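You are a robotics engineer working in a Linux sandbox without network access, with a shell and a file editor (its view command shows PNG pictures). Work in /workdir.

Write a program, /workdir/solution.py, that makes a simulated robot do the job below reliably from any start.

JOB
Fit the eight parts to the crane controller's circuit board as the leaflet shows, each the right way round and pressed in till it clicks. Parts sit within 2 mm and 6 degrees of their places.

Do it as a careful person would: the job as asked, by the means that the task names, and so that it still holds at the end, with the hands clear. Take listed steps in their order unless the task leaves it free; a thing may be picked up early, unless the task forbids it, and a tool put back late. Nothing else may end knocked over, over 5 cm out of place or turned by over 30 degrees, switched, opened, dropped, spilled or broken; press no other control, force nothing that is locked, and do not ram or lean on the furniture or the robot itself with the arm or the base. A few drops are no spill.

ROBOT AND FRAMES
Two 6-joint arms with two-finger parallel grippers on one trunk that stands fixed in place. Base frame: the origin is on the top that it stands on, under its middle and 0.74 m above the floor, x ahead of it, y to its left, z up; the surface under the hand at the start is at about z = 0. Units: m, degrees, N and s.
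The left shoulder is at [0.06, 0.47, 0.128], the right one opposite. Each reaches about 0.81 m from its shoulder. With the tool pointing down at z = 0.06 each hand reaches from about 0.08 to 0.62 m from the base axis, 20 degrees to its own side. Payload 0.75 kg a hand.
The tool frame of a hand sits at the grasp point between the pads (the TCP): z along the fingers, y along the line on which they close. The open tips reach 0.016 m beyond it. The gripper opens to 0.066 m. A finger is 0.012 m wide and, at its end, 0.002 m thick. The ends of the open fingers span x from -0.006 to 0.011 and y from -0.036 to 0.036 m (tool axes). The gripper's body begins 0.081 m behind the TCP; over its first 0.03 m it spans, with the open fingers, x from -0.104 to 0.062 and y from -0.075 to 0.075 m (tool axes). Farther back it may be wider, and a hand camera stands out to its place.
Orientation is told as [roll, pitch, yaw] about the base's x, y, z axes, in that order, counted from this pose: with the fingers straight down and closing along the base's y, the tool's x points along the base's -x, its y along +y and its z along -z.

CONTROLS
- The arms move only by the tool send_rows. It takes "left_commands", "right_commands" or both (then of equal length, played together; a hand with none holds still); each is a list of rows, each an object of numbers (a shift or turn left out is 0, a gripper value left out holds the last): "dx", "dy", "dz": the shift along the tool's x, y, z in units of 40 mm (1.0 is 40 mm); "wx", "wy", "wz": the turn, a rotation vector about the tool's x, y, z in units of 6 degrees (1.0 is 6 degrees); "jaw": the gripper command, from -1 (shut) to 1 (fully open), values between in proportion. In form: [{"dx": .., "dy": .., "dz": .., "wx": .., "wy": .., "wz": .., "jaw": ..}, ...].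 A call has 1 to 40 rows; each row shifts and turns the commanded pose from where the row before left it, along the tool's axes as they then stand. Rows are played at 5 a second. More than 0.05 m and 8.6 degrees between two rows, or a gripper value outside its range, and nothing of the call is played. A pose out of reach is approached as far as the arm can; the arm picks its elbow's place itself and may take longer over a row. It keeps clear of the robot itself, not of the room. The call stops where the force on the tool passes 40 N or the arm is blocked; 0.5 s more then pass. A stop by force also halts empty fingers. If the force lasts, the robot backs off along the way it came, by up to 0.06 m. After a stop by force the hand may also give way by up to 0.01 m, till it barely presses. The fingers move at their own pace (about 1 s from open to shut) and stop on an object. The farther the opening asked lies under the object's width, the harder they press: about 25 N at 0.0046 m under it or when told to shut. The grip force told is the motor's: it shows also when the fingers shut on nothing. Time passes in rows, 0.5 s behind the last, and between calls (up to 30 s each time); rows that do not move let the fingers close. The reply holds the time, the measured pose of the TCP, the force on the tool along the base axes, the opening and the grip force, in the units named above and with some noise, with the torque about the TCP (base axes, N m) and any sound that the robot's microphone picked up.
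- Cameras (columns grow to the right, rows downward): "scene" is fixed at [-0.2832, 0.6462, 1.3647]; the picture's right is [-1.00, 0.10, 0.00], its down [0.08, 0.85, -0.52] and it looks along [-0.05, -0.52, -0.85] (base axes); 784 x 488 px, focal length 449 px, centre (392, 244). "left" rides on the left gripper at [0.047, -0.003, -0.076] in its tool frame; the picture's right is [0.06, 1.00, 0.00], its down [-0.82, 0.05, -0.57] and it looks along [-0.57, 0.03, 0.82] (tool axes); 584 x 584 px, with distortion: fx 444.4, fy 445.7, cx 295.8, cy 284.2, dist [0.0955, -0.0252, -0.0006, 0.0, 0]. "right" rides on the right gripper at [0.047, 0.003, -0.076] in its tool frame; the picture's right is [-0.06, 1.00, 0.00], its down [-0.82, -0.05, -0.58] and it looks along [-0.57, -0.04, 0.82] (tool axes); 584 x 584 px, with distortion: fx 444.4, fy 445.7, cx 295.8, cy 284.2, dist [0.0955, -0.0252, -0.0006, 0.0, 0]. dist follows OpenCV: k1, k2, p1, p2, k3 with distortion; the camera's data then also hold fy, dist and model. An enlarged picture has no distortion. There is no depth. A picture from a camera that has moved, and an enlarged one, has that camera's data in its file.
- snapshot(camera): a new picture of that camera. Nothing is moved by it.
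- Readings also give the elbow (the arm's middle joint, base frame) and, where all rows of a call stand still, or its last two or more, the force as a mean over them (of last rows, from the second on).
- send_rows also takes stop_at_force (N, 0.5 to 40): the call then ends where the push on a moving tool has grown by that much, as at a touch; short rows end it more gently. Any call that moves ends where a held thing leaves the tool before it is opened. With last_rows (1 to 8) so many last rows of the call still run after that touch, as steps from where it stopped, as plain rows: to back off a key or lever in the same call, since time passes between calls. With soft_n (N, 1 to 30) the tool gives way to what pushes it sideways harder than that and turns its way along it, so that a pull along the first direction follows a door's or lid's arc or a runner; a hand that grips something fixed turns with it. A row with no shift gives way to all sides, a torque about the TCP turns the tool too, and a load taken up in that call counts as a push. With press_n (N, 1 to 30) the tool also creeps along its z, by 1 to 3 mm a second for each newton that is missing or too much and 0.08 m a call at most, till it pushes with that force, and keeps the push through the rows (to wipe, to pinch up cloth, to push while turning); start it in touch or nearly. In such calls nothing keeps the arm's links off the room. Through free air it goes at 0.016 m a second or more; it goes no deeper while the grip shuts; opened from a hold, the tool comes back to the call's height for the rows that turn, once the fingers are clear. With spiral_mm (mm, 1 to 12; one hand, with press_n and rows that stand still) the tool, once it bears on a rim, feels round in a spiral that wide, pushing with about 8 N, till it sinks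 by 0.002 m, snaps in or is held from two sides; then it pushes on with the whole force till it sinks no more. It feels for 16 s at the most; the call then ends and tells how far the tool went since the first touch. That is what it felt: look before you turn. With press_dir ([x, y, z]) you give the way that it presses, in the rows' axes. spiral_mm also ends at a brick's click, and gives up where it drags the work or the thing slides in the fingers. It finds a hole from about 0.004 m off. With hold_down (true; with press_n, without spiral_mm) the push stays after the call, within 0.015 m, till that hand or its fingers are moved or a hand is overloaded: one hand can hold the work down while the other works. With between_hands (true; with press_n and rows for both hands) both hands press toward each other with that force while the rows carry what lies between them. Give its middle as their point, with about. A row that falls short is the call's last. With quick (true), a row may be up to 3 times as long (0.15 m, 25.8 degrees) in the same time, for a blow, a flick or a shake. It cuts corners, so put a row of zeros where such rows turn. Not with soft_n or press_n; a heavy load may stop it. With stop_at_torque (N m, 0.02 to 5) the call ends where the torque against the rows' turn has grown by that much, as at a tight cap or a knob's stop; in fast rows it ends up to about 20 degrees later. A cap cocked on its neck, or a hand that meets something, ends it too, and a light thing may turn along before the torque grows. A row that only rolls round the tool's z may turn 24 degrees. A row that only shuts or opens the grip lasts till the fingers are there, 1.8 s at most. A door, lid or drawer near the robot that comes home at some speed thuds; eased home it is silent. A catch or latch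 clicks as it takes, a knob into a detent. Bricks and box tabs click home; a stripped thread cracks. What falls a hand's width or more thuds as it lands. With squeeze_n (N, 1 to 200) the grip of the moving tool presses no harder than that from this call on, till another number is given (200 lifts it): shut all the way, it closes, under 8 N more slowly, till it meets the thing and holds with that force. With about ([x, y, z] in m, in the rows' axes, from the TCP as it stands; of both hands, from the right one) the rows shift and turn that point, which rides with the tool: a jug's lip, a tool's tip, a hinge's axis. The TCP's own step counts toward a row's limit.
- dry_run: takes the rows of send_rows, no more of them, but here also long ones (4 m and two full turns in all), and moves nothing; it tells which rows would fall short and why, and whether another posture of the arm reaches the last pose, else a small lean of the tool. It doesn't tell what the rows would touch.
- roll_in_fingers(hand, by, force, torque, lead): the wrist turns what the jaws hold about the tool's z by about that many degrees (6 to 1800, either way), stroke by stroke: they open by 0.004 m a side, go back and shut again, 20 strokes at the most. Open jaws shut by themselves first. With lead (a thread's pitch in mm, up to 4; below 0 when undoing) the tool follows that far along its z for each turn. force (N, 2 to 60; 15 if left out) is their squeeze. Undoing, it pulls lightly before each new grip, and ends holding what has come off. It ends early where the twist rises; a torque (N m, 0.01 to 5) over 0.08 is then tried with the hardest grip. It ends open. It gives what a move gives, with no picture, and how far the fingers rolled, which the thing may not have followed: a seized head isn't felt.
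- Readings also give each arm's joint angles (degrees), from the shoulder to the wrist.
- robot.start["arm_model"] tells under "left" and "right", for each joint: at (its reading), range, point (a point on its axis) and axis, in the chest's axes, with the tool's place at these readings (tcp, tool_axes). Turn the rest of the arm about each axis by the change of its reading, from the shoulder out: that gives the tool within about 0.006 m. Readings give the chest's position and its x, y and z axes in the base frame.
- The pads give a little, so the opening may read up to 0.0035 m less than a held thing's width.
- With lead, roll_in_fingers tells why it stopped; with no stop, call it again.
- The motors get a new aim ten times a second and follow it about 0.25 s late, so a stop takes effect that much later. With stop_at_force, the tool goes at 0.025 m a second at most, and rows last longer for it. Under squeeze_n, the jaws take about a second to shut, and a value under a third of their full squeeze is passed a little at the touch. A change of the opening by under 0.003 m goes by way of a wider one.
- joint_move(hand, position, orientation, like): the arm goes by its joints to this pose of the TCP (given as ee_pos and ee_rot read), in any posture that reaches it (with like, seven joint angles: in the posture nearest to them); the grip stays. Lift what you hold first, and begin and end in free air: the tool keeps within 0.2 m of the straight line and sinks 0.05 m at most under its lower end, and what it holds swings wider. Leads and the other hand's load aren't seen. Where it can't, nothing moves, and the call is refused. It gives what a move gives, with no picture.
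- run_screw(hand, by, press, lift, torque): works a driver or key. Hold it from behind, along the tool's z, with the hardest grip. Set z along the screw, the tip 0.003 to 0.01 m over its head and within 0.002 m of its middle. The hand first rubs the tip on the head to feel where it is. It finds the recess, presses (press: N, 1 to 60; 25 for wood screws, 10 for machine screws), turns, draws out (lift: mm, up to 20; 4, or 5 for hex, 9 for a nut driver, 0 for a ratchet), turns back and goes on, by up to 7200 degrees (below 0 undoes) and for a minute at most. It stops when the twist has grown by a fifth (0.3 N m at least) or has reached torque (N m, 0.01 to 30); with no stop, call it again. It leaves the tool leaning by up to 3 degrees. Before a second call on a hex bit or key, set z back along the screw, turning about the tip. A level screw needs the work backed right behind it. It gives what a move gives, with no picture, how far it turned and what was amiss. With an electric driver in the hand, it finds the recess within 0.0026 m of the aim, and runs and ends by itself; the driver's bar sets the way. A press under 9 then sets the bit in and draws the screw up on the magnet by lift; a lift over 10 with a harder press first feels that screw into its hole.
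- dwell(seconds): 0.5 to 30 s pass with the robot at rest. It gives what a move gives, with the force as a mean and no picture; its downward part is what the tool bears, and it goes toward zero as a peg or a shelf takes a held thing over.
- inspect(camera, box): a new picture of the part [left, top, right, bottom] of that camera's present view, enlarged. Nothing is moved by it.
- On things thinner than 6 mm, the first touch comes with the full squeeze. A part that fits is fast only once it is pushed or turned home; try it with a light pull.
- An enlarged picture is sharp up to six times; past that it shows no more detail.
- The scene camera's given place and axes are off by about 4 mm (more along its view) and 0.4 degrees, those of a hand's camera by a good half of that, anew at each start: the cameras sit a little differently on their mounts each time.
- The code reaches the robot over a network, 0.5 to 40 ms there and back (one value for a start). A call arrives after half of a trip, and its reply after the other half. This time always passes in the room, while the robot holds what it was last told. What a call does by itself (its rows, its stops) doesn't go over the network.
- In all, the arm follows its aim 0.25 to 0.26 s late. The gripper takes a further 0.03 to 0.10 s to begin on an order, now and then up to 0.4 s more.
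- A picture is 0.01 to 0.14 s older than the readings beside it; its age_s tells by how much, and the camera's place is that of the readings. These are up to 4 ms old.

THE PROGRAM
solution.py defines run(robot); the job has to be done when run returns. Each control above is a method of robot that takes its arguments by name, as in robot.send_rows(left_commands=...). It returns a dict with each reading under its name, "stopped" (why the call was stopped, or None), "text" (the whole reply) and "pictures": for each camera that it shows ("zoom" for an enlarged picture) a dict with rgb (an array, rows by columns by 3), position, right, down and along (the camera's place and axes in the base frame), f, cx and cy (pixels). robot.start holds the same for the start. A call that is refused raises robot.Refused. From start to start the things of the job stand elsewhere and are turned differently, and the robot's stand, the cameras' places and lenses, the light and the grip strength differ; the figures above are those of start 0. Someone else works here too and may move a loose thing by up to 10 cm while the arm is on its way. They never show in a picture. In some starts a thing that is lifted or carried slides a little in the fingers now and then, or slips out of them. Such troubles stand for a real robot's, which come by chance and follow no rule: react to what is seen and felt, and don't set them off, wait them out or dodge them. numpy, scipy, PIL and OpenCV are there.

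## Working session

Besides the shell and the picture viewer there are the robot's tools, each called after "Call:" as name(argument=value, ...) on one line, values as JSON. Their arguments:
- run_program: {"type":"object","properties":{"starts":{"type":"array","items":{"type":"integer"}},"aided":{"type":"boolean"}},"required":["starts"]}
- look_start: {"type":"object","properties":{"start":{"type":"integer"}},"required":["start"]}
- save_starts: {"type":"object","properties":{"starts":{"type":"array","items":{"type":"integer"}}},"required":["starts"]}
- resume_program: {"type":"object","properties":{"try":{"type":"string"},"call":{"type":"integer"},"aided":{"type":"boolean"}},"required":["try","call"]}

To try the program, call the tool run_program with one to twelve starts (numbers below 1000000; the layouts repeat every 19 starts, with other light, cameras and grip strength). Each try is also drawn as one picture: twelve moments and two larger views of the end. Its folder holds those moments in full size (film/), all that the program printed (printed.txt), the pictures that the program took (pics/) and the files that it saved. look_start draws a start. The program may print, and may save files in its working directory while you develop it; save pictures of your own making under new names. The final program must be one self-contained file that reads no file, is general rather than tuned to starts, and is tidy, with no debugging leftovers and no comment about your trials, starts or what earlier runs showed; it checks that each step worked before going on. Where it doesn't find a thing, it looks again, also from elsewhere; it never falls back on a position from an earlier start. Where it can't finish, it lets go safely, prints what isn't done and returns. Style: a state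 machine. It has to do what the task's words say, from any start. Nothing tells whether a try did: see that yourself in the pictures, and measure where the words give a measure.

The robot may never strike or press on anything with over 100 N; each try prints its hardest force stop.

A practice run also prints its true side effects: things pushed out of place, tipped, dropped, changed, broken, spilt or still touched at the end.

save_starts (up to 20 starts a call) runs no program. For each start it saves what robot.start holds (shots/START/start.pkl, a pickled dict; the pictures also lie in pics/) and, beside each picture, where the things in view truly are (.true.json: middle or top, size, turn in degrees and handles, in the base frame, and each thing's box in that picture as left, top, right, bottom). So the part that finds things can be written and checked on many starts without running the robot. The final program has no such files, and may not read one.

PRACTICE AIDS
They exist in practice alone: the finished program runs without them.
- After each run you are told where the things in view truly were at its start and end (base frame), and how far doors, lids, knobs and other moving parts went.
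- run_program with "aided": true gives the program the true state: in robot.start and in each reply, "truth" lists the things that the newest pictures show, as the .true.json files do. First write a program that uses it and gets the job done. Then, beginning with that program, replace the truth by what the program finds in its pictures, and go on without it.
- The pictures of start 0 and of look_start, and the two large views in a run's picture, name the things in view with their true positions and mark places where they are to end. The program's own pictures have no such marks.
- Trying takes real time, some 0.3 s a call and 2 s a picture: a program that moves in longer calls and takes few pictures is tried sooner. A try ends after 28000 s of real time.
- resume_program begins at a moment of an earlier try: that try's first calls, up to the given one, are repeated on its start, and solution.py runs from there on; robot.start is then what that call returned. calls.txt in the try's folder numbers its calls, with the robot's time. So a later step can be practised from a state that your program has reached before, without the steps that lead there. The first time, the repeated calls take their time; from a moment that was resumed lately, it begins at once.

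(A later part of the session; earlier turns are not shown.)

```bash
cd /workdir; cat src/c_vision.py
```

```text
# ---------------------------------------------------------------- seeing

# Hue, its tolerance, and the ranges of saturation and brightness.
TINTS = {
    "blue": (224, 14, 0.35, 0.95, 0.12, 1), "red": (3, 7, 0.42, 1, 0.15, 1),
    "orange": (28, 4, 0.66, 1, 0.25, 1), "green": (124, 14, 0.35, 0.85, 0.12, 1),
    "rose": (356, 12, 0.33, 0.55, 0.2, 0.8), "yellow": (41, 6, 0.66, 1, 0.25, 1),
    "hole": (36, 10, 0.66, 1, 0.1, 0.7), "black": (0, 180, 0, 0.35, 0, 0.24),
    "metal": (40, 180, 0, 0.35, 0.3, 1), "wire": (40, 180, 0, 0.35, 0.3, 1),
    "board": (138, 20, 0.3, 1, 0.15, 0.9), "cloth": (180, 14, 0.3, 1, 0.1, 0.9)}


def to_hsv(image):
    hsv = cv2.cvtColor(image / 255, cv2.COLOR_RGB2HSV)
    hsv[..., 1] *= 1.04 * hsv[..., 2] / (hsv[..., 2] + 0.04)
    return hsv


def mismatch(hsv, tint):
    """0 where the colours are of this tint, rising to 1 where they are not."""
    hue, sat, val = hsv[..., 0], hsv[..., 1], hsv[..., 2]

    def beyond(x, low, high):
        return np.maximum(np.maximum(low - x, x - high), 0)

    off_hue = np.radians(np.maximum(np.abs(wrap(hue - tint[0])) - tint[1], 0)) * sat
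    off = ((off_hue ** 2 + beyond(sat, *tint[2:4]) ** 2) * (val / (val + 0.1) / 0.07) ** 2
           + (beyond(np.sqrt(val), tint[4] ** 0.5, tint[5] ** 0.5) / 0.045) ** 2)
    return off / (1 + off)


def sample(image, uv, border=cv2.BORDER_REPLICATE):
    uv = uv.astype(np.float32)
    return cv2.remap(image, uv[..., 0], uv[..., 1], cv2.INTER_LINEAR, borderMode=border)


class Picture:
    """A picture without distortion. `free` marks where nothing known hides the view."""

    def __init__(self, data, camera, gains=1.0):
        self.camera, self.f, self.middle = camera, data["f"], np.array([data["cx"], data["cy"]])
        self.image = (data["rgb"] * gains).astype(np.float32)
        self.free = np.full(self.image.shape[:2], 255, np.uint8)
        if "dist" in data:
            ideal = np.array([[self.f, 0, data["cx"]], [0, self.f, data["cy"]], [0, 0, 1]])
            lens = ideal.copy()
            lens[1, 1] = data["fy"]
            self.image, self.free = (cv2.undistort(a, lens, np.array(data["dist"], float), None, ideal)
                                     for a in (self.image, self.free))
        self.free = cv2.erode((self.free == 255).astype(np.uint8), np.ones((7, 7)), borderValue=0)
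        self.blurs = {}

    def blurred(self, sigma):
        sigma = round(sigma * 4) / 4
        if sigma not in self.blurs:
            self.blurs[sigma] = cv2.GaussianBlur(self.image, (0, 0), sigma)
        return self.blurs[sigma]

    def project(self, local):
        return local[..., :2] / np.maximum(local[..., 2:], 1) * self.f + self.middle

    def pixel(self, points):
        return self.project(carry(inv(self.camera), points))

    def rays(self, uv):
        """Rays through these pixels in the base frame, one unit deep."""
        local = np.concatenate([(uv - self.middle) / self.f, np.ones(uv.shape[:-1] + (1,))], -1)
        return local @ self.camera[:3, :3].T

    def at_height(self, uv, height):
        rays, eye = self.rays(uv), self.camera[:3, 3]
        return eye + rays * (height - eye[2]) / np.minimum(rays[..., 2:], -1e-3)

    def scale(self, point):
        """Pixels to the mm at this point."""
        return self.f / max(carry(inv(self.camera), point)[2], 20)

    def shows(self, uv):
        flat = uv.reshape(-1, 1, 2)
        if not len(flat):
            return np.zeros(uv.shape[:-1], bool)
        size = np.array(self.free.shape[::-1]) - 1
        index = np.clip(np.round(flat[:, 0]), 0, size).astype(int)
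        return self.free[index[:, 1], index[:, 0]].reshape(uv.shape[:-1]) > 0

    def without(self, solids, margin=1.0):
        """The same picture with these solids, widened by `margin`, marked as hidden."""
        other = copy.copy(self)
        other.free = self.free.copy()
        for corners in solids:
            local = carry(inv(self.camera), corners)
            if local[:, 2].max() > 20:
                local[:, 2] = np.maximum(local[:, 2], 8)
                outline = cv2.convexHull(np.clip(self.project(local), -3e4, 3e4).astype(np.int32))
                cv2.fillConvexPoly(other.free, outline, 0)
                cv2.polylines(other.free, [outline], True, 0, int(2 * margin * self.f / local[:, 2].max()) + 3)
        return other


def white_balance(pictures):
    """The gains for red, green and blue that make the table in these pictures a middle grey."""
    colours = np.vstack([picture.blurred(1.5)[picture.free > 0][::7] for picture in pictures])
    _, sat, val = to_hsv(colours[None])[0].T
    grey = colours[(sat < 0.14) & (val > 0.3) & (val < 0.95)]
    if len(grey) < 500:
        return np.ones(3)
    return np.median(grey[:, 1:2] / grey, 0) * [1, 1, 0.97] * 150 / np.median(grey[:, 1])


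class Edges:
    """The points on a shape's edges that a picture shows, and the materials on their two sides."""

    def __init__(self, shape, picture, m, aside=1.5):
        points = carry(m, shape.points)
        depth, uv = carry(inv(picture.camera), points)[:, 2], picture.pixel(points)
        tangent = picture.pixel(points + 0.1 * shape.along @ m[:3, :3].T) - uv
        keep = np.flatnonzero((depth > 15) & picture.shows(uv)
                              & (norm(tangent, axis=1) * depth / picture.f > 0.02))
        eye = carry(inv(m), picture.camera[:3, 3])

        def cast(pixels):
            return shape.cast(eye, picture.rays(pixels) @ m[:3, :3])

        keep = keep[cast(uv[keep])[0] > depth[keep] - 0.15]
        across = unit(tangent[keep, ::-1] * [1, -1])
        (_, a, normal_a), (_, b, normal_b) = (cast(uv[keep] + s * aside * across) for s in (-1, 1))
        a, b = shape.material[a], shape.material[b]
        clear = (a != b) | ((a != "ground") & ((normal_a * normal_b).sum(1) < 0.6))
        self.points, self.uv = shape.points[keep[clear]], uv[keep[clear]]
        self.across, self.sides = across[clear], (a[clear], b[clear])


def steepest(picture, uv, across, reach, blur):
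    """How far along `across` the nearest clear step in colour lies, and how clear it is (0 to 1)."""
    pitch = max(0.5, blur / 2)
    offsets = np.arange(-int(reach / pitch) - 3, int(reach / pitch) + 4) * pitch
    profile = sample(picture.blurred(blur), uv[:, None] + across[:, None] * offsets[:, None])
    slope = norm(profile[:, 2:] - profile[:, :-2], axis=2) / (2 * pitch)
    slope *= np.sqrt(130 / (profile[:, 1:-1].mean(2) + 20))
    inner, offsets = slope[:, 1:-1], offsets[2:-2]
    merit = np.where((inner >= slope[:, :-2]) & (inner > slope[:, 2:]),
                     np.sqrt(inner) * np.exp(-0.7 * (offsets / reach) ** 2), 0)
    best, rows = merit.argmax(1), np.arange(len(uv))
    a, b, c = (slope[rows, best + k] for k in range(3))
    fine = np.clip((a - c) / np.minimum(a - 2 * b + c, -1e-6) / 2, -0.5, 0.5)
    return offsets[best] + pitch * fine, np.clip(b * blur / 6, 0, 1) * (merit.max(1) > 0)


class Fit:
    """Moves a shape till its edges lie on those in some pictures.

    spread: how far the pose may be expected to differ from the first one, as turns and shifts
    about the given axes. The last picture counts as taken from exactly where its camera is
    held to be; the others may lie a little off.
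    """

    def __init__(self, shape, pictures, start, spread=(30, 30, 30, 30, 30, 30), axes=np.eye(3)):
        self.shape, self.pictures, self.pose, self.expected = shape, pictures, start, start
        both = np.kron(np.eye(2), axes)
        self.prior = both @ np.diag(1 / np.square(spread, dtype=float)) @ both.T
        self.offsets = np.zeros((len(pictures), 3))
        self.certainty, self.support, self.count = self.prior, 0.0, 0

    def seen_in(self, k):
        return shift(self.offsets[k]) @ self.pose

    def scale(self, k):
        return self.pictures[k].scale(carry(self.pose, self.shape.centre))

    def by_edges(self, *reaches):
        for reach in reaches:
            edges = [Edges(self.shape, p, self.seen_in(k)) for k, p in enumerate(self.pictures)]
            for _ in range(2):
                marks = []
                for k, (picture, e) in enumerate(zip(self.pictures, edges)):
                    if len(e.points):
                        pixels = max(2.0, reach * self.scale(k))
                        uv = picture.pixel(carry(self.seen_in(k), e.points))
                        off, weight = steepest(picture, uv, e.across, pixels, max(0.75, pixels / 5))
                        marks.append((k, e.points, e.across, (uv * e.across).sum(1) + off, weight,
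                                      pixels / 2.5))
                self.solve(marks)
        return self

    def by_colour(self, palettes, *reaches):
        for reach in reaches:
            marks = []
            for k, (picture, palette) in enumerate(zip(self.pictures, palettes)):
                pixels = reach * self.scale(k)
                e = Edges(self.shape, picture, self.seen_in(k), 0.25 * self.scale(k))
                use = e.sides[0] != e.sides[1]
                if use.any():
                    off, weight = palette.border(e.uv[use], e.across[use], e.sides[0][use],
                                                 e.sides[1][use], pixels)
                    marks.append((k, e.points[use], e.across[use],
                                  (e.uv * e.across).sum(1)[use] + off, weight, 0.7 * pixels))
            self.solve(marks)
        return self

    def solve(self, marks):
        count = len(self.pictures)
        looseness = np.repeat([0.8] * (count - 1) + [0.01], 3)
        for _ in range(3):
            normal = np.diag(np.r_[np.zeros(6), 1 / looseness ** 2])
            normal[:6, :6] = self.prior
            pull = normal @ np.r_[step_between(self.pose, self.expected, self.shape.centre),
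                                  -self.offsets.ravel()]
            self.support, self.count = 0.0, 0
            for k, points, across, goal, weight, tolerance in marks:
                picture, m = self.pictures[k], self.seen_in(k)
                points = carry(m, points)
                local = carry(inv(picture.camera), points)
                miss = goal - (picture.project(local) * across).sum(1)
                slope = (np.c_[across, -(across * local[:, :2]).sum(1) / local[:, 2]]
                         * (picture.f / local[:, 2:])) @ picture.camera[:3, :3].T
                jacobian = np.zeros((len(miss), len(pull)))
                jacobian[:, :3] = np.radians(np.cross(points - carry(m, self.shape.centre), slope))
                jacobian[:, 3:6] = jacobian[:, 6 + 3 * k:9 + 3 * k] = slope
                weight = weight / (1 + (miss / tolerance) ** 2) ** 2
                self.support, self.count = self.support + weight.sum(), self.count + len(miss)
                weight = weight / (1 + (0.25 * self.scale(k)) ** 2 + tolerance ** 2)
                normal += jacobian.T @ (jacobian * weight[:, None])
                pull += jacobian.T @ (weight * miss)
            step = np.linalg.solve(normal, pull)
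            self.pose = nudge(self.pose, step[:6], self.shape.centre)
            self.offsets += step[6:].reshape(-1, 3)
            self.certainty = normal[:6, :6]

    @property
    def quality(self):
        """The share of the edge points that found their edge."""
        return self.support / max(self.count, 20)


def finger_mount(picture, mount, width):
    """The camera's pose in the tool frame, corrected by where the picture shows the fingers."""
    points, along = [], []
    for side in (-1, 1):
        tip, root = finger_section(0, width, side), finger_section(1, width, side)
        for a, b, spots in ((tip[2], root[2], np.linspace(0.05, 0.6, 14)),
                            (tip[0], tip[1], np.linspace(0.15, 0.85, 10)),
                            (tip[0], root[0], np.linspace(0.05, 1, 18))):
            points += [a + (b - a) * k for k in spots]
            along += [unit(b - a)] * len(spots)
    points, along = np.array(points), np.array(along)
    picture.image, picture.blurs = np.sqrt(np.minimum(picture.image, 130)) * 16, {}

    def pixels(move, where):
        return picture.project(carry(inv(shift(move) @ mount), where))

    def refine(move, stages):
        for reach, blur in stages:
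            uv = pixels(move, points)
            across = unit((pixels(move, points + 0.1 * along) - uv)[:, ::-1] * [1, -1])
            off, weight = steepest(picture, uv, across, reach, blur)
            found = least_squares(lambda x: (((pixels(x, points) - uv) * across).sum(1) - off) * weight,
                                  move, loss="cauchy", f_scale=reach / 4)
            move = found.x
        return (weight * (np.abs(found.fun) < 0.8)).mean(), move

    stages = ((22, 3), (14, 2), (8, 1.5), (4, 1), (2.5, 0.75))
    quality, move = max((refine(np.array([x, y, 0.0]), stages) for x in (-3, 0, 3) for y in (-2, 2)),
                        key=lambda tried: tried[0])
    return shift(move) @ mount, quality


def board_guesses(picture):
    """Rough poses of the board, from laying its plan over the green in the picture."""
    pitch = 2.0
    green = (0.6 - mismatch(to_hsv(picture.blurred(1.5)), TINTS["board"])) * picture.free
    centre = picture.at_height(picture.middle, BOARD_HEIGHT)
    steps = np.arange(-130, 131) * pitch
    grid = np.dstack(np.meshgrid(steps, steps) + (np.zeros((len(steps),) * 2),))
    plan = np.full((76, 110), -0.6, np.float32)
    for corners, material in BOARD_SOLIDS[:1] + BOARD_SOLIDS[2:]:
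        outline = cv2.convexHull(np.round(corners[:, :2] / pitch + [54.5, 37.5]).astype(np.int32))
        cv2.fillConvexPoly(plan, outline, 1.0 if material in ("board", "green") else -1.0)
    found = []
    for yaw in range(-180, 180, 4):
        m = pose(spin(yaw * Z), centre)
        flat = sample(green.astype(np.float32), picture.pixel(carry(m, grid)), cv2.BORDER_CONSTANT)
        _, merit, _, (u, v) = cv2.minMaxLoc(cv2.matchTemplate(flat, plan, cv2.TM_CCORR))
        found.append((merit, yaw, m @ shift([(u + 54.5 - 130) * pitch, (v + 37.5 - 130) * pitch, 0])))
    found.sort(key=lambda guess: -guess[0])
    other = next(guess for guess in found if abs(wrap(guess[1] - found[0][1])) > 150)
    return [found[0][2], other[2]]


class Palette:
    """For each pixel of a picture, how badly it suits each material of a part and the ground."""

    def __init__(self, picture, kind, point):
        hsv = to_hsv(picture.blurred(1.0))
        uv = picture.pixel(point) + (ring(126)[:, None] * kind.radius * picture.scale(point)
                                     * np.array([[1.15], [1.3], [1.5]]))
        around = sample(picture.image, uv)[picture.shows(uv)]
        if len(around) < 30:
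            around = picture.image[::20, ::20].reshape(-1, 3)
        foreign = np.min([mismatch(to_hsv(around[None]), TINTS[m])[0] for m in kind.marked], 0) > 0.5
        around = around[foreign] if foreign.sum() > 20 else around
        cv2.setRNGSeed(1)
        _, labels, means = cv2.kmeans(around, 5, None, (cv2.TERM_CRITERIA_MAX_ITER, 10, 0), 1,
                                      cv2.KMEANS_PP_CENTERS)
        grounds = [(h, 4 + 2 / (s + 0.02), s - 0.05, s + 0.1, min(max(0.45 * v, 0.18), v), 1.2 * v)
                   for k, (h, s, v) in enumerate(to_hsv(means[None])[0]) if (labels == k).mean() > 0.04]
        self.cost = {"ground": np.minimum(np.min([mismatch(hsv, t) for t in grounds], 0), 0.8)}
        for m in kind.materials:
            cost = mismatch(hsv, TINTS[m])
            self.cost[m] = cost if m in kind.marked else 0.15 + 0.5 * cost
        for m in self.cost:
            self.cost[m] = np.where(picture.free, self.cost[m], 0.5).astype(np.float32)

    def gain(self, material):
        return self.cost["ground"] - self.cost[material]

    def border(self, uv, across, before, after, reach):
        """How far along `across` one material gives way to the other, and how sure that is."""
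        offsets = np.linspace(-reach, reach, 20)
        spots = uv[:, None] + across[:, None] * offsets[:, None]
        excess = sum(sample(cost, spots) * ((before == m) * 1.0 - (after == m))[:, None]
                     for m, cost in self.cost.items())
        total, offsets = np.cumsum(excess, 1)[:, :-1], (offsets[1:] + offsets[:-1]) / 2
        chance = np.exp(-1.5 * (total - total.min(1, keepdims=True)) - (offsets / reach) ** 2)
        chance /= chance.sum(1, keepdims=True)
        mean = chance @ offsets
        variance = chance @ offsets ** 2 - mean ** 2
        return mean, (np.abs(mean) < 0.85 * reach) / (1 + variance / (0.15 * reach) ** 2)
```

```bash
cd /workdir; cat src/d_arm.py
```

```text
# ---------------------------------------------------------------- the arms

JOINTS = [0, 1, 3, 4, 5, 6]
OPEN = 66.0


class Trouble(Exception):
    """A step did not work out."""


class Arm:
    """One arm with its gripper and camera.

    Joint angles are always as the motors read them. `errors` holds what lies between those and
    the truth: the six joints' zeros, the stand's turn and shift, and the camera's turn. `lag`
    holds by how much each joint's command must lead it: against friction, and for each 100 mm
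    of its load's lever. The robot doesn't tell its command, so `command` is reckoned from the
    rows and corrected, together with `lag`, by a Kalman filter with the covariance `doubt`.
    """

    def __init__(self, robot, side):
        self.robot, self.side = robot, side
        model = robot.start["arm_model"][side]
        chest = pose(Rotation.from_matrix(np.array(robot.start["chest axes"]).T).as_matrix(),
                     np.array(robot.start["chest position"]) * 1000)
        self.datum, self.limits = np.array(model["at"])[JOINTS], np.array(model["range"])[JOINTS]
        self.pivots = carry(chest, np.array(model["point"])[JOINTS] * 1000)
        self.axes = unit(np.array(model["axis"])[JOINTS]) @ chest[:3, :3].T
        self.datum_tool = chest @ pose(Rotation.from_matrix(np.array(model["tool_axes"]).T).as_matrix(),
                                       np.array(model["tcp"]) * 1000)
        self.errors, self.sightings, self.clicks = np.zeros(15), [], 0
        self.lag = np.array([[0.27, 0.48, 0.5, 0.08, 0.12, 0.37], [0, 0.22, 0.15, 0.2, 0.3, 0]])
        self.doubt = np.diag(np.r_[np.zeros(6), np.full(6, 0.1), 0, 0.05, 0.05, 0.1, 0.2, 0] ** 2)
        self.read(robot.start)
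        self.forget_command()
        self.asked, self.bias = OPEN, np.zeros(6)
        data = robot.start["pictures"][side]
        axes = Rotation.from_matrix(np.array([data["right"], data["down"], data["along"]]).T)
        self.plain_mount = inv(self.chain(self.q)[0]) @ pose(axes.as_matrix(),
                                                             np.array(data["position"]) * 1000)
        self.lens, self.gains = data, np.ones(3)

    # -- kinematics

    def chain(self, q):
        """The tool's pose, and the joints' pivots and axes, as the motors see them."""
        turns = spin(self.axes * (q - self.datum)[..., None])
        m, pivots, axes = np.eye(4), [], []
        for k in range(6):
            m = m @ pose(turns[..., k, :, :], self.pivots[k] - turns[..., k, :, :] @ self.pivots[k])
            pivots.append(m[..., :3, :3] @ self.pivots[k] + m[..., :3, 3])
            axes.append(m[..., :3, :3] @ self.axes[k])
        return m @ self.datum_tool, np.stack(pivots, -2), np.stack(axes, -2)

    def unchain(self, tools, q):
        """Joint angles near q for these poses as the motors see them, and whether they get there."""
        q = np.broadcast_to(q, tools.shape[:-2] + (6,)).copy()
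        for _ in range(25):
            m, pivots, axes = self.chain(q)
            miss = np.concatenate([spin_of(tools[..., :3, :3] @ np.swapaxes(m[..., :3, :3], -1, -2)) * 4,
                                   tools[..., :3, 3] - m[..., :3, 3]], -1)
            if np.abs(miss).max() < 1e-3:
                break
            slopes = np.concatenate([axes * 4, np.radians(np.cross(axes, m[..., None, :3, 3] - pivots))], -1)
            step = np.linalg.solve(slopes @ np.swapaxes(slopes, -1, -2) + 1e-3 * np.eye(6),
                                   slopes @ miss[..., None])[..., 0]
            q += step * np.minimum(1, 25 / (np.abs(step).max(-1, keepdims=True) + 1e-9))
        return q, np.abs(miss).max(-1) < 0.05

    def stand(self, errors):
        return nudge(np.eye(4), errors[6:12], self.pivots[1])

    def forward(self, q, errors=None):
        errors = self.errors if errors is None else errors
        return self.stand(errors) @ self.chain(q + errors[:6])[0]

    def solve(self, tools, near=None):
        """Joint angles for these true poses, and how many degrees they keep from any limit."""
        tools = inv(self.stand(self.errors)) @ tools
        if near is None:
            def bearings(m):
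                out = heading(m[..., :3, 3] - 200 * m[..., :3, 2] - self.pivots[1])
                return out, heading(m[..., :3, 1]) - out

            (out, roll), (out_now, roll_now) = bearings(tools), bearings(self.datum_tool)
            near = np.broadcast_to([0.0, 15, 75, 0, 90, 0], out.shape + (6,)).copy()
            near[..., 0] = wrap(self.datum[0] + np.sign(self.axes[0, 2]) * (out - out_now))
            near[..., 5] = wrap(self.datum[5] + np.sign(self.axes[5, 2]) * (roll - roll_now))
        q, reached = self.unchain(tools, near)
        q = wrap(q - self.errors[:6])
        low = np.maximum(self.limits[:, 0], [-180, -180, 6, -110, 15, -180])
        high = np.minimum(self.limits[:, 1], [180, 180, 180, 110, 180, 180])
        return q, np.where(reached, np.minimum(q - low, high - q).min(-1), -99)

    @property
    def tool(self):
        return self.forward(self.q)

    def mount_with(self, errors):
        return self.plain_mount @ pose(spin(errors[12:]))

    @property
    def mount(self):
        return self.mount_with(self.errors)

    def note_sighting(self, picture, fit):
        spread = inv(fit.certainty) + np.diag([0.12] * 3 + [0.4] * 3) ** 2
        self.sightings.append((self.q, inv(picture.camera) @ fit.pose, np.linalg.cholesky(inv(spread)).T))

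    def sighting_misses(self, errors, board):
        """By how much the board's sightings disagree with these errors, in their own spreads."""
        if not self.sightings:
            return np.zeros(0)
        cameras = self.forward(np.array([q for q, _, _ in self.sightings]), errors) @ self.mount_with(errors)
        return np.concatenate([weight @ step_between(board, camera @ seen)
                               for camera, (_, seen, weight) in zip(cameras, self.sightings)])

    # -- moving

    def read(self, reply):
        name = self.side + "_"
        rot = Rotation.from_euler("xyz", reply[name + "ee_rot"], degrees=True).as_matrix() @ DOWN
        self.q = self.unchain(pose(rot, np.array(reply[name + "ee_pos"]) * 1000),
                              np.array(reply[name + "joint angles"])[JOINTS])[0]
        self.width = reply[name + "gripper_width"] * 1000
        self.force = np.array(reply[name + "ft_force"])
        self.reply = reply
        self.clicks += any(word in str(reply.get("heard")) for word in ("snap", "click"))

    def levers(self, q):
        tool, pivots, axes = self.chain(q)
        return np.cross(axes, carry(tool, -140 * Z) - pivots)[:, 2] / 100

    def twists(self):
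        """The tool's turn and its shift at the base's origin, for one degree of each joint."""
        _, pivots, axes = self.chain(self.q)
        return np.c_[axes, np.radians(np.cross(pivots, axes))].T

    def command_for(self, q, way):
        """The command that brings the joints to q when they come this way (-1, 0 or 1 each)."""
        return q + self.lag[0] * way + self.lag[1] * self.levers(q)

    def learn_lag(self, way):
        """Learns from where the joints have come to rest after running this way through free air."""
        per_twist = inv(self.twists())
        slopes = np.c_[-per_twist, np.diag(way), np.diag(self.levers(self.q))]
        noise = np.diag(np.where(way, 0.22, 0.6) ** 2)
        gain = self.doubt @ slopes.T @ inv(slopes @ self.doubt @ slopes.T + noise)
        change = gain @ (self.command - self.command_for(self.q, way))
        self.command = self.command + per_twist @ change[:6]
        self.lag += change[6:].reshape(2, 6)
        self.doubt -= gain @ slopes @ self.doubt

    def forget_command(self, spread=0.5):
        """After a touch the robot moves its command by an amount that it does not tell."""
        self.command = self.command_for(self.q, np.zeros(6))
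        self.doubt[:6], self.doubt[:, :6] = 0, 0
        self.doubt[:6, :6] = spread ** 2 * self.twists() @ self.twists().T

    def send(self, commands, pace=40.0, rest=0):
        """Plays joint commands as rows of at most `pace` mm."""
        rows, last = [], self.command
        for command in commands:
            for count in itertools.count(1):
                tools = self.chain(np.linspace(last, command, count + 1))[0]
                steps = inv(tools[:-1]) @ tools[1:]
                moves, turns = steps[:, :3, 3], spin_of(steps[:, :3, :3])
                if norm(moves, axis=1).max() <= pace and norm(turns, axis=1).max() <= 8.2:
                    break
            rows += [dict(zip(("dx", "dy", "dz", "wx", "wy", "wz"), row))
                     for row in np.c_[moves / 40, turns / 6].tolist()]
            last = command
        rows += [{} for _ in range(rest)]
        rows[0]["jaw"] = float(np.clip(self.asked / 33 - 1, -1, 1))
        for k in range(0, len(rows), 40):
            self.read(self.robot.send_rows(**{self.side + "_commands": rows[k:k + 40]}))
            DEBUG.sent(self, last, rows[k:k + 40], {})  #DBG
            if self.reply["stopped"]:
                self.forget_command(1.0)
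                raise Trouble(f"the {self.side} arm was stopped: {self.reply['stopped']}")
        self.command = np.array(last)

    def follow(self, path, pace=40.0, rest=0):
        """Runs through these joint angles in free air, leading each joint against its friction."""
        commands, last = [], self.q
        for q in path:
            way, far = np.sign(q - last) * (np.abs(q - last) > 0.25), np.abs(q - last) > 1.2
            commands.append(self.command_for(q, way))
            last = q
        self.aim = last  #DBG
        self.send(commands, pace, rest)
        if np.abs(self.q - last).max() > 5:
            self.forget_command(2.0)
            raise Trouble(f"the {self.side} arm fell short")
        if far.sum() > 3:
            self.learn_lag(way * far)
            self.bias = np.zeros(6)

    def slide(self, move, pace=10.0):
        """Shifts the tool along a straight line."""
        tools = between(self.tool, shift(move) @ self.tool, int(norm(move) / 20) + 1)
        self.follow(self.solve(tools, self.q)[0], pace)

    def push(self, move):
        """Shifts the command, and so presses harder on whatever the tool touches."""
        self.send([self.command + self.solve(shift(move) @ self.tool, self.q)[0] - self.q])

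    def relax(self):
        self.send([self.command_for(self.q, np.zeros(6))])

    def trim(self, goal, joints, tolerance):
        """Swings these joints to their goal, again and again, till each is within `tolerance` mm."""
        tool, pivots, axes = self.chain(self.q)
        reach = np.radians(np.maximum(norm(np.cross(axes, carry(tool, TIP) - pivots), axis=1), 45))
        way, lead = np.where(goal > self.q, 1.0, -1.0), np.zeros(6)
        for _ in range(6):
            off = joints & (np.abs(goal - self.q) * reach > tolerance)
            if not off.any():
                break
            command = np.where(off, self.command_for(goal, way) + lead, self.command_for(self.q, np.zeros(6)))
            wound_up = command - way * off * (2 * self.lag[0] + 1.2)
            self.send([wound_up, wound_up, (wound_up + command) / 2, command])
            lead += 0.8 * off * (goal - self.q)

    def dip(self, goal, back, tolerance, free=True):
        """Comes to a pose from `back` mm beyond it, as exactly as friction allows. Returns the miss.

        The joints that hardly move on the way are set first. What the others miss by is added to
        their aim for the next dip.
        """
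        start = shift(back) @ goal
        top = self.solve(start, self.q)[0]
        path = self.solve(between(start, goal, max(2, round(norm(back) / 7.5))), top)[0]
        moving = np.abs(path[-1] - top) > 0.9
        way = np.sign(path[-1] - top) * moving
        top, path = np.where(moving, top, path[-1]), np.where(moving, path, path[-1])
        if np.abs(top - self.q).max() > 1.2:
            self.send([self.command_for(top, np.sign(top - self.q) * (np.abs(top - self.q) > 0.4))], 15.0)
        self.trim(top, ~moving, tolerance)
        path = np.where(moving, path + self.bias, self.q)
        self.aim = path[-1]  #DBG
        self.send([self.command_for(q, way) for q in path])
        if free:
            self.bias += 0.8 * moving * (path[-1] - self.bias - self.q)
        return step_between(goal, self.tool, TIP)

    def grip(self, width):
        self.asked = width
        self.send([], rest=1)

    # -- looking

    def picture(self, data):
        fingers = [carry(self.tool, corners) for corners in finger_solids(self.width)]
        picture = Picture(data, self.tool @ self.mount, self.gains).without(fingers)
        DEBUG.picture(self, data, picture)  #DBG
        return picture

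    def snapshot(self):
        return self.picture(self.robot.snapshot(camera=self.side)["pictures"][self.side])

    def close_up(self, point, radius):
        """An enlarged picture of what lies within `radius` of a point."""
        local = carry(inv(self.tool @ self.mount), point)
        size = np.array(self.lens["rgb"].shape[1::-1])
        half = np.clip(radius * self.lens["f"] / max(local[2], 20), 50, size.min() / 2)
        middle = local[:2] / max(local[2], 20) * self.lens["f"] + [self.lens["cx"], self.lens["cy"]]
        middle = np.clip(middle, half, size - half)
        frame = np.r_[middle - half, middle + half].astype(int).tolist()
        return self.picture(self.robot.inspect(camera=self.side, box=frame)["pictures"]["zoom"])

    def aimed(self, points, bearings, leans, distances, raised=0.22):
        """Tool poses whose camera has a point this far off and this much above its middle.

        The camera looks along the bearing; a lean of 0 leaves the fingers straight down.
        """
        rot = spin(np.multiply.outer(bearings, Z)) @ spin(np.multiply.outer(leans, -Y)) @ DOWN
        sight = np.multiply.outer(distances, self.mount[:3, :3] @ unit(np.array([0, -raised, 1])))
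        return pose(rot, points - (rot @ (sight + self.mount[:3, 3])[..., None])[..., 0])


def calibrate(arms, board, board_known):
    """Sets the arms' errors from their sightings of the board. Returns the board's pose."""
    spreads = np.r_[np.full(6, 3.0), np.full(3, 0.4), np.full(3, 3.0), np.full(3, 0.3)]

    def unpack(x):
        return x[3:].reshape(-1, 15), nudge(board, np.r_[0, 0, x[:3], 0])

    def misses(x):
        errors, moved = unpack(x)
        return np.concatenate([x[:3] * (100 if board_known else 0.001), (errors / spreads).ravel()]
                              + [arm.sighting_misses(e, moved) for arm, e in zip(arms, errors)])

    start = np.concatenate([np.zeros(3)] + [arm.errors for arm in arms])
    errors, moved = unpack(least_squares(misses, start, loss="soft_l1", f_scale=2.5, max_nfev=25).x)
    for arm, e in zip(arms, errors):
        arm.errors = e
    return moved
```

```bash
cd /workdir; cat src/e_parts.py src/f_room.py
```

```text
# ---------------------------------------------------------------- telling how a part lies

class Outlines:
    """How a kind of part looks from all round, on a coarse grid, and the ways it can lie."""

    FAR = 150.0

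    def __init__(self, kind, count=260, cells=30):
        k = np.arange(count) + 0.5
        z, around = 1 - 2 * k / count, k * np.pi * (3 - 5 ** 0.5)
        self.sights = np.c_[np.sqrt(1 - z * z) * np.cos(around), np.sqrt(1 - z * z) * np.sin(around), z]
        self.cell = 2.3 * kind.radius / cells
        steps = (np.arange(cells) + 0.5 - cells / 2) * self.cell
        self.grid = np.dstack(np.meshgrid(steps, steps)).reshape(-1, 2)
        self.rots = np.array([align(sight, Z) for sight in self.sights])
        self.middles, masks = np.zeros((count, 2)), []
        for k, (sight, rot) in enumerate(zip(self.sights, self.rots)):
            def materials(grid):
                rays = np.c_[grid, np.full(len(grid), self.FAR)] @ rot
                return kind.material[kind.cast(kind.centre - sight * self.FAR, rays)[1]]

            marked = np.isin(materials(self.grid), kind.marked)
            if marked.any():
                self.middles[k] = self.grid[marked].mean(0)
            masks.append((materials(self.grid + self.middles[k]) == np.c_[kind.materials]).ravel())
        self.masks = np.array(masks, np.float32)
        self.rests = []
        for down in planes_of(kind.hull)[:, :3]:
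            rot = align(down, -Z)
            rocked = spin(np.c_[ring(8), np.zeros(8)] * 3) @ rot
            heights = -((kind.hull - kind.weight) @ np.r_[rocked[:, 2], rot[2:]].T).min(0)
            if heights[:-1].min() > heights[-1] and all(
                    kind.apart(align(other[2], Z), align(-down, Z)) > 5 for other in self.rests):
                self.rests.append(rot)


def outlines_of(kind):
    kind.outlines = kind.outlines or Outlines(kind)
    return kind.outlines


def meeting_point(pictures, pixels, near):
    """Where the rays through these pixels come closest, with a weak pull toward `near`."""
    normal, pull = 0.01 * np.eye(3), 0.01 * near
    for picture, uv in zip(pictures, pixels):
        ray = unit(picture.rays(uv))
        across = np.eye(3) - np.outer(ray, ray)
        normal, pull = normal + across, pull + across @ picture.camera[:3, 3]
    return np.linalg.solve(normal, pull)


def patch_of(kind, picture, point):
    """The middle of the patch of a part's colours near a point, and the palette. None if none."""
    uv, radius = picture.pixel(point), kind.radius * picture.scale(point)
    for _ in range(2):
        palette = Palette(picture, kind, picture.at_height(uv, point[2]))
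        mask = (np.max([palette.gain(m) for m in kind.marked], 0) > 0.25).astype(np.uint8)
        spots = np.argwhere(cv2.morphologyEx(mask, cv2.MORPH_OPEN, np.ones((3, 3))))[:, ::-1]
        for reach in (1.6, 1.3, 1.2, 1.1, 1.1):
            near = spots[norm(spots - uv, axis=1) < radius * reach]
            if len(near) < 0.08 * radius ** 2:
                return None
            uv = near.mean(0)
    return uv, palette


class Matches:
    """How well each outline of a part, at each roll, suits the patch in one picture."""

    def __init__(self, kind, picture, palette, uv, point):
        self.kind, self.picture, self.outlines = kind, picture, outlines_of(kind)
        self.far, cell = norm(point - picture.camera[:3, 3]), self.outlines.cell
        self.frame = align(picture.camera[:3, 2], picture.rays(uv)) @ picture.camera[:3, :3]
        self.frames = self.frame @ spin(np.outer(np.arange(0, 360, 10), Z))
        self.moves = np.array(list(itertools.product((-1.3, 0, 1.3), repeat=2))) * cell
        spots = np.array([picture.pixel(picture.camera[:3, 3] + np.c_[
            self.outlines.grid + move, np.full(len(self.outlines.grid), self.far)] @ frame.T)
            for frame in self.frames for move in self.moves])
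        gains = [sample(cv2.GaussianBlur(palette.gain(m), (0, 0), 0.4 * cell * picture.f / self.far), spots)
                 for m in kind.materials]
        merits = (self.outlines.masks @ np.hstack(gains).T).reshape(-1, len(self.frames), len(self.moves))
        self.merits, self.best_moves = merits.max(2), merits.argmax(2)

    def rotations(self):
        return (self.frames[None] @ self.outlines.rots[:, None]).reshape(-1, 3, 3)

    def index(self, rots):
        local = self.frame.T @ rots
        sight = (local[:, 2] @ self.outlines.sights.T).argmax(1)
        roll = local @ np.swapaxes(self.outlines.rots[sight], 1, 2)
        roll = np.degrees(np.arctan2(roll[:, 1, 0] - roll[:, 0, 1], roll[:, 0, 0] + roll[:, 1, 1]))
        return sight, np.round(roll / 10).astype(int) % len(self.frames)

    def centre_pixel(self, rot):
        (sight,), (roll,) = self.index(rot[None])
        offset = self.moves[self.best_moves[sight, roll]] - self.outlines.middles[sight]
        return self.picture.pixel(self.picture.camera[:3, 3] + self.frames[roll] @ np.r_[offset, self.far])


def likeness(kind, picture, palette, m):
    """How well a pose explains a picture: the area of right colours, and the edges found (mm)."""
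    centre = carry(m, kind.centre)
    scale, steps = picture.scale(centre), np.linspace(-1.05, 1.05, 56) * kind.radius
    uv = np.dstack(np.meshgrid(steps, steps)) * scale + picture.pixel(centre)
    hit = kind.cast(carry(inv(m), picture.camera[:3, 3]), picture.rays(uv.reshape(-1, 2)) @ m[:3, :3])[1]
    material = kind.material[hit].reshape(uv.shape[:2])
    area = sum(sample(palette.gain(name), uv)[material == name].sum() for name in kind.materials)
    edges = Edges(kind, picture, m, 0.25 * scale)
    if not len(edges.points):
        return np.zeros(3)
    off, weight = steepest(picture, edges.uv, edges.across, max(2, 0.6 * scale), max(0.75, 0.12 * scale))
    found = weight * np.exp(-(off / max(0.8, 0.25 * scale)) ** 2)
    return np.array([area * (steps[1] - steps[0]) ** 2, found.sum(), len(found)])


class Sighting:
    """The likeliest pose of a part, with its lead over the next and the share of its edges found."""

    def __init__(self, kind, m, merit, lead, quality):
        self.kind, self.pose, self.merit, self.lead, self.quality = kind, m, merit, lead, quality


def recognise(kind, pictures, point, room):
    """Tells how the part lies that these pictures show near a point. None if they show none."""
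    patches = [patch_of(kind, picture, point) for picture in pictures]
    if patches[-1] is None:
        return None
    pictures = [picture for picture, patch in zip(pictures, patches) if patch]
    pixels, palettes = zip(*filter(None, patches))
    point = meeting_point(pictures, pixels, point)
    matches = [Matches(kind, *view, point) for view in zip(pictures, palettes, pixels)]
    lying = (spin(np.outer(np.arange(0, 360, 6), Z))[None]
             @ np.array(outlines_of(kind).rests)[:, None]).reshape(-1, 3, 3)
    tried = []
    for rots, keep, tilt, handicap in ((lying, 9, 0.5, 1.0), (matches[-1].rotations(), 6, 30, 0.94)):
        starts = []
        for rot in rots[np.argsort(-sum(m.merits[m.index(rots)] for m in matches))[:800]]:
            if len(starts) < keep and all(kind.apart(rot, other) > 28 for other in starts):
                starts.append(rot)
        if kind.twins == 1:
            starts += [rot @ spin(180 * Z) for rot in starts[:2]]
        for rot in starts:
            centre = meeting_point(pictures, [m.centre_pixel(rot) for m in matches], point)
            fit = Fit(kind, pictures, pose(rot, centre - rot @ kind.centre), (tilt, tilt, 30, 8, 8, 8))
            fit.by_colour(palettes, 3, 2.2, 1.4).by_edges(1.2, 0.6)
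            area, found, count = sum(likeness(kind, picture, palette, fit.seen_in(k))
                                     for k, (picture, palette) in enumerate(zip(pictures, palettes)))
            adrift = 15 * len(pictures) * max(abs(room.hovering(kind, fit.pose)) - 5, 0)
            tried.append((handicap * (area + 1.6 * found) - 0.6 * count - adrift, fit.pose, found / max(count, 30)))
            DEBUG.tried.append((tried[-1], area, found, count, tilt, fit))  #DBG
    merit, m, quality = max(tried, key=lambda t: t[0])
    rival = max([t[0] for t in tried if kind.apart(t[1][:3, :3], m[:3, :3]) > 25], default=0)
    return Sighting(kind, m, merit / len(pictures), (merit - rival) / len(pictures), quality)


def relocate(kind, picture, expected, spread, axes=np.eye(3)):
    """The best fit of a part that lies about as expected, give or take `spread` about these axes."""
    palette = Palette(picture, kind, carry(expected, kind.centre))
    steps = [s * np.kron(np.eye(2), axes)[:, k] * spread[k] * (1.5 if k < 3 else 1)
             for k in range(6) for s in (-1, 1) if spread[k] > (5 if k < 3 else 2.5)]
    tried = []
    for step in [np.zeros(6)] + steps:
        fit = Fit(kind, [picture], expected, spread, axes)
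        fit.pose = nudge(expected, step, kind.centre)
        tried.append(fit.by_colour([palette], 3.5, 2.2, 1.4).by_edges(1.2, 0.6))
    tried.append(Fit(kind, [picture], expected, spread, axes).by_edges(2.0, 1.2, 0.6))

    def merit(fit):
        area, found, count = likeness(kind, picture, palette, fit.pose)
        return area + 1.6 * found - 0.6 * count

    return max(tried, key=merit).by_edges(0.4)


# ---------------------------------------------------------------- what is in the way

WOOD = box(0, 12, 500, 250, -BOARD_HEIGHT, WOOD_HEIGHT - BOARD_HEIGHT, "wood")[0]
CLEATS = ([box(a * 76, b * 68, 28, 13, -11, -5.5, "wood")[0] for a in (-1, 1) for b in (-1, 1)]
          + [box(a * 105, 0, 13, 28, -11, -5.5, "wood")[0] for a in (-1, 1)])
# The leaflet's frame lies under the middle of its foot, x the way it leans.
LEAFLET = np.array([(x + back, y, z) for x, z in ((0, 0), (189.5, 265)) for back in (0, 4)
                    for y in (-210, 210)])
STANDS = [cylinder(0, 0, 112, 0, 450, "robot")[0]] + [
    cylinder(60, y, diameter, 0, height, "robot")[0]
    for y in (-470, 470) for diameter, height in ((210, 22), (130, 180))]


def lattice(low, high, pitch):
    """Points on the faces of a box."""
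    axes = [np.linspace(a, b, int((b - a) / pitch) + 2) for a, b in zip(low, high)]
    points = np.array(list(itertools.product(*axes)))
    return points[((points == low) | (points == high)).any(1)]


GRIPPER_BODY = np.vstack([
    lattice((-30, -75, -100), (30, 75, -70), 25), lattice((30, -24, -95), (62, 24, -70), 20),
    lattice((-112, -25, -140), (-30, 25, -97), 28), lattice((-35, -35, -235), (35, 35, -100), 45)])


def gripper_points(width):
    """Points on the gripper in the tool frame, and how much room each wants."""
    points = []
    for z in (16, 13, 10, 6, 2, -3, -8, -14, -22, -30, -38, -52):
        left, right, inner, outer = (np.interp(-z, -FINGER[:, 0], FINGER[:, k]) for k in range(1, 5))
        points += [(x, side * (width / 2 + y), z) for side in (-1, 1) for y in (inner, outer)
                   for x in (left, (left + right) / 2, right)]
    points = np.vstack([points, GRIPPER_BODY])
    return points, np.interp(-points[:, 2], [-16, 30, 70, 200], [1.0, 3.0, 5.0, 12.0])


class Block:
    """A convex obstacle."""

    def __init__(self, corners):
        self.corners, self.planes = corners, planes_of(corners)
        self.low, self.high = corners.min(0), corners.max(0)

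    def distance(self, points):
        return (points @ self.planes[:, :3].T + self.planes[:, 3]).max(-1)


class Thing:
    """A loose part, or a patch of colour that may be one. Its pose is None till it is examined."""

    def __init__(self, kind, point, merit=1.0, m=None):
        self.kind, self.point, self.merit, self.pose = kind, point, merit, m

    def settle(self, m):
        self.pose, self.point = m, carry(m, self.kind.centre)

    def block(self):
        if self.pose is not None:
            return Block(carry(self.pose, self.kind.hull))
        return Block(cylinder(*self.point[:2], 1.8 * self.kind.radius, 0, self.point[2] + 16, "")[0])


class Room:
    """All that is known of the table."""

    def __init__(self):
        self.board, self.leaflet, self.cloths = None, None, []
        self.slots, self.things = leaflet_steps(), []
        self.refresh()

    def refresh(self):
        """Rebuilds the models after the board, the leaflet, a cloth or a slot has changed."""
        fitted = [(carry(slot.seat, corners), material) for slot in self.slots if slot.filled
                  for corners, material in slot.kind.solids]
        self.board_shape = Shape(BOARD_SOLIDS + fitted, 2.5)
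        self.fixed = [Block(corners) for corners in STANDS + self.cloths]
        if self.leaflet is not None:
            self.fixed.append(Block(carry(self.leaflet, LEAFLET)))
        if self.board is not None:
            kit = [WOOD, box(0, 0, 196, 124, -11, -8, "")[0], box(0, 0, 180, 110, -9, 0, "")[0],
                   box(2, 1, 160, 88, 0, SOCKET_HEIGHT, "")[0], cylinder(38, -26, 7, 0, 18, "")[0]]
            self.fixed += [Block(carry(self.board, corners)) for corners in kit + CLEATS]
            self.fixed += [Block(carry(self.board @ slot.seat, slot.kind.hull))
                           for slot in self.slots if slot.filled]

    def blocks(self, without=None):
        return self.fixed + [thing.block() for thing in self.things if thing is not without]

    def distance(self, points, blocks, limit=30.0):
        """How far the points are from the table and the blocks, up to a limit."""
        flat = points.reshape(-1, 3)
        out = np.minimum(flat[:, 2], limit)
        low, high = flat.min(0, initial=1e9), flat.max(0, initial=-1e9)
        for block in blocks:
            if (low < block.high + limit).all() and (high > block.low - limit).all():
                near = np.flatnonzero(((flat > block.low - limit) & (flat < block.high + limit)).all(1))
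                out[near] = np.minimum(out[near], block.distance(flat[near]))
        return out.reshape(points.shape[:-1])

    def clearance(self, tools, width, blocks, load=None):
        """The room to spare round the gripper, and round a load's corners, at these poses."""
        points, wanted = gripper_points(width)
        if load is not None:
            points, wanted = np.vstack([points, load]), np.r_[wanted, np.ones(len(load))]
        placed = points @ np.swapaxes(tools[..., :3, :3], -1, -2) + tools[..., None, :3, 3]
        return (self.distance(placed, blocks) - wanted).min(-1)

    def over_wood(self, points):
        """How far inside the wood's edge the points lie, seen from above."""
        local = carry(inv(self.board), points)
        return np.minimum(250 - np.abs(local[..., 0]), 125 - np.abs(local[..., 1] - 12))

    def over_board(self, points):
        local = carry(inv(self.board), points)
        return np.minimum(90 - np.abs(local[..., 0]), 55 - np.abs(local[..., 1]))

    def ground(self, points):
        return np.where(self.over_board(points) > 0, BOARD_HEIGHT,
                        np.where(self.over_wood(points) > 0, WOOD_HEIGHT, 0.0))

    def hovering(self, kind, m):
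        """How far above the ground a part in this pose would be."""
        points = carry(m, kind.hull)
        under = [self.ground(points + np.r_[move, 0]) for move in ring(4) * 4]
        gaps = (points[:, 2] - np.array([self.ground(points)] + under)).min(1)
        return gaps[np.abs(gaps).argmin()]

    def in_sight(self, eyes, point, blocks):
        spots = point + unit(eyes - point)[..., None, :] * np.arange(22, 150, 8)[:, None]
        return self.distance(spots, blocks).min(-1)


def find_leaflet(pictures, board):
    """The leaflet's pose, from its bright foot and sides. None if the pictures don't show it."""
    lean = unit(LEAFLET[-3] - LEAFLET[1]) * [1, 0, 1]
    foot = [(y * Y, lean) for y in np.linspace(-200, 200, 41)]
    sides = [(s * 210 * Y + k * lean, -s * Y) for s in (-1, 1) for k in np.linspace(8, 120, 12)]
    edge, inward = (np.array(column) for column in zip(*foot + sides))
    probes = np.array([edge + 3 * inward, edge - 3 * inward])
    greys = [p.blurred(1.0).mean(2) * p.free * (to_hsv(p.blurred(1.0))[..., 1] < 0.24) for p in pictures]

    def merits(poses):
        spots = probes[:, None] @ np.swapaxes(poses[:, :3, :3], 1, 2) + poses[:, None, :3, 3]
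        total = np.zeros(len(poses))
        for picture, grey in zip(pictures, greys):
            inside, outside = (sample(grey, picture.pixel(s).round(), cv2.BORDER_CONSTANT) for s in spots)
            step = np.clip((inside - outside) / (inside + 10), -0.15, 0.15)
            total += (step * (outside > 25) * (inside > 100)).sum(1)
        return total

    best = pose(board[:3, :3] @ spin(90 * Z), carry(board, 195 * Y) * [1, 1, 0])
    for xs, ys, yaws in ((np.arange(-54, 55, 3), np.arange(-120, 121, 20), np.arange(-9, 10, 1.5)),
                         (np.arange(-4, 5, 1), np.arange(-24, 25, 3), np.arange(-1.5, 2, 0.5))):
        grid = np.array(list(itertools.product(xs, ys, [0], yaws)))
        poses = best @ pose(spin(np.outer(grid[:, 3], Z)), grid[:, :3])
        merit = merits(poses)
        best = poses[merit.argmax()]
    return best if merit.max() > 3 else None


def find_cloths(pictures, room):
    """Heaps standing on the parts of the table that look like cloth from wherever they are seen."""
    pitch = 6.0
    grid = np.dstack(np.meshgrid(np.arange(0, 640, pitch), np.arange(-700, 700, pitch)))
    points = np.dstack([grid, np.full(grid.shape[:2], 12.0)])
    cloth, bare = np.zeros(grid.shape[:2]), np.zeros(grid.shape[:2])
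    for picture in pictures:
        uv = picture.pixel(points)
        teal = sample(mismatch(to_hsv(picture.blurred(1.5)), TINTS["cloth"]), uv) < 0.4
        teal = cv2.morphologyEx(teal.astype(np.uint8), cv2.MORPH_CLOSE, np.ones((5, 5))) > 0
        cloth, bare = cloth + (teal & picture.shows(uv)), bare + (~teal & picture.shows(uv))
    mask = ((cloth > 0) & (bare == 0) & (room.over_board(points) < -30)).astype(np.uint8)
    count, labels = cv2.connectedComponents(cv2.morphologyEx(mask, cv2.MORPH_OPEN, np.ones((3, 3))))
    heaps = []
    for label in range(1, count):
        foot = grid[labels == label]
        if len(foot) > 60:
            inward = foot.mean(0) - foot
            top = foot + unit(inward) * np.minimum(45, 0.8 * norm(inward, axis=1))[:, None]
            corners = np.vstack([np.c_[xy, np.full(len(xy), z)] for xy, z in ((foot, 0), (foot, 25), (top, 135))])
            heaps.append(corners[ConvexHull(corners).vertices])
    return heaps


def blobs(share, sigma):
    """How much a map looks like a spot of this size at each place. Lines count for nothing."""
    slopes = np.gradient(cv2.GaussianBlur(share, (0, 0), sigma))
    (a, b), (_, c) = (np.gradient(slope) for slope in slopes)
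    return np.maximum(-(a + c) - np.hypot(a - c, 2 * b), 0) * sigma ** 2 * 1.5


def find_things(pictures, room):
    """What may be loose parts, the likeliest first: spots of their colours that all views agree on."""
    pitch = 2.5
    grid = np.dstack(np.meshgrid(np.arange(-90, 580, pitch), np.arange(-500, 440, pitch), [0.0]))
    grid[..., 2] = room.ground(grid) + 11
    known = [corners for corners, _ in room.board_shape.solids[2:]] + CLEATS
    known = [carry(room.board, corners) for corners in known] + STANDS
    tints = [kind.colour for kind in KINDS] + ["board", "cloth"]
    shares, views = np.zeros((len(tints),) + grid.shape[:2]), np.zeros(grid.shape[:2])
    for picture in pictures:
        picture, uv = picture.without(known, 1.5), picture.pixel(grid)
        hsv = to_hsv(picture.blurred(1.0))
        costs = np.array([mismatch(hsv, TINTS[tint]) for tint in tints])
        weight = picture.shows(uv) * np.minimum(300 / norm(grid - picture.camera[:3, 3], axis=-1), 1) ** 4
        views += weight
        for share, mask in zip(shares, (costs < 0.4) & (costs == costs.min(0))):
            share += weight * sample(cv2.GaussianBlur(mask.astype(np.float32), (0, 0), 1.5), uv)
    shares /= views + 0.25
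    allowed = room.distance(grid, [Block(corners) for corners in STANDS]) > 2
    if room.leaflet is not None:
        local = carry(inv(room.leaflet), grid)
        allowed &= (local[..., 0] < 6) | (np.abs(local[..., 1]) > 212)
    merits = np.array([blobs(share * allowed, 0.55 * kind.radius / pitch) for kind, share in zip(KINDS, shares)])
    merits[KINDS.index(PLUG)] *= np.where(room.over_board(grid) > -10, 0.2, 1)
    merits[KINDS.index(DISPLAY)] /= 1 + 25 * cv2.GaussianBlur(shares[-1], (0, 0), 15 / pitch)
    DEBUG.maps = shares, merits, grid, views  #DBG
    things = []
    for dark in (False, True):
        among = merits * np.array([(kind is DISPLAY) == dark for kind in KINDS])[:, None, None]
        while among.max() > 0.008:
            k, row, column = np.unravel_index(among.argmax(), among.shape)
            things.append(Thing(KINDS[k], grid[row, column], among.max()))
            near = norm(grid - grid[row, column], axis=-1) < KINDS[k].radius + 10
            among[:, near] = 0
            merits[:, near] *= 0.1 if things[-1].merit > 0.02 else 0.7
    return sorted(things, key=lambda thing: -thing.merit)
```

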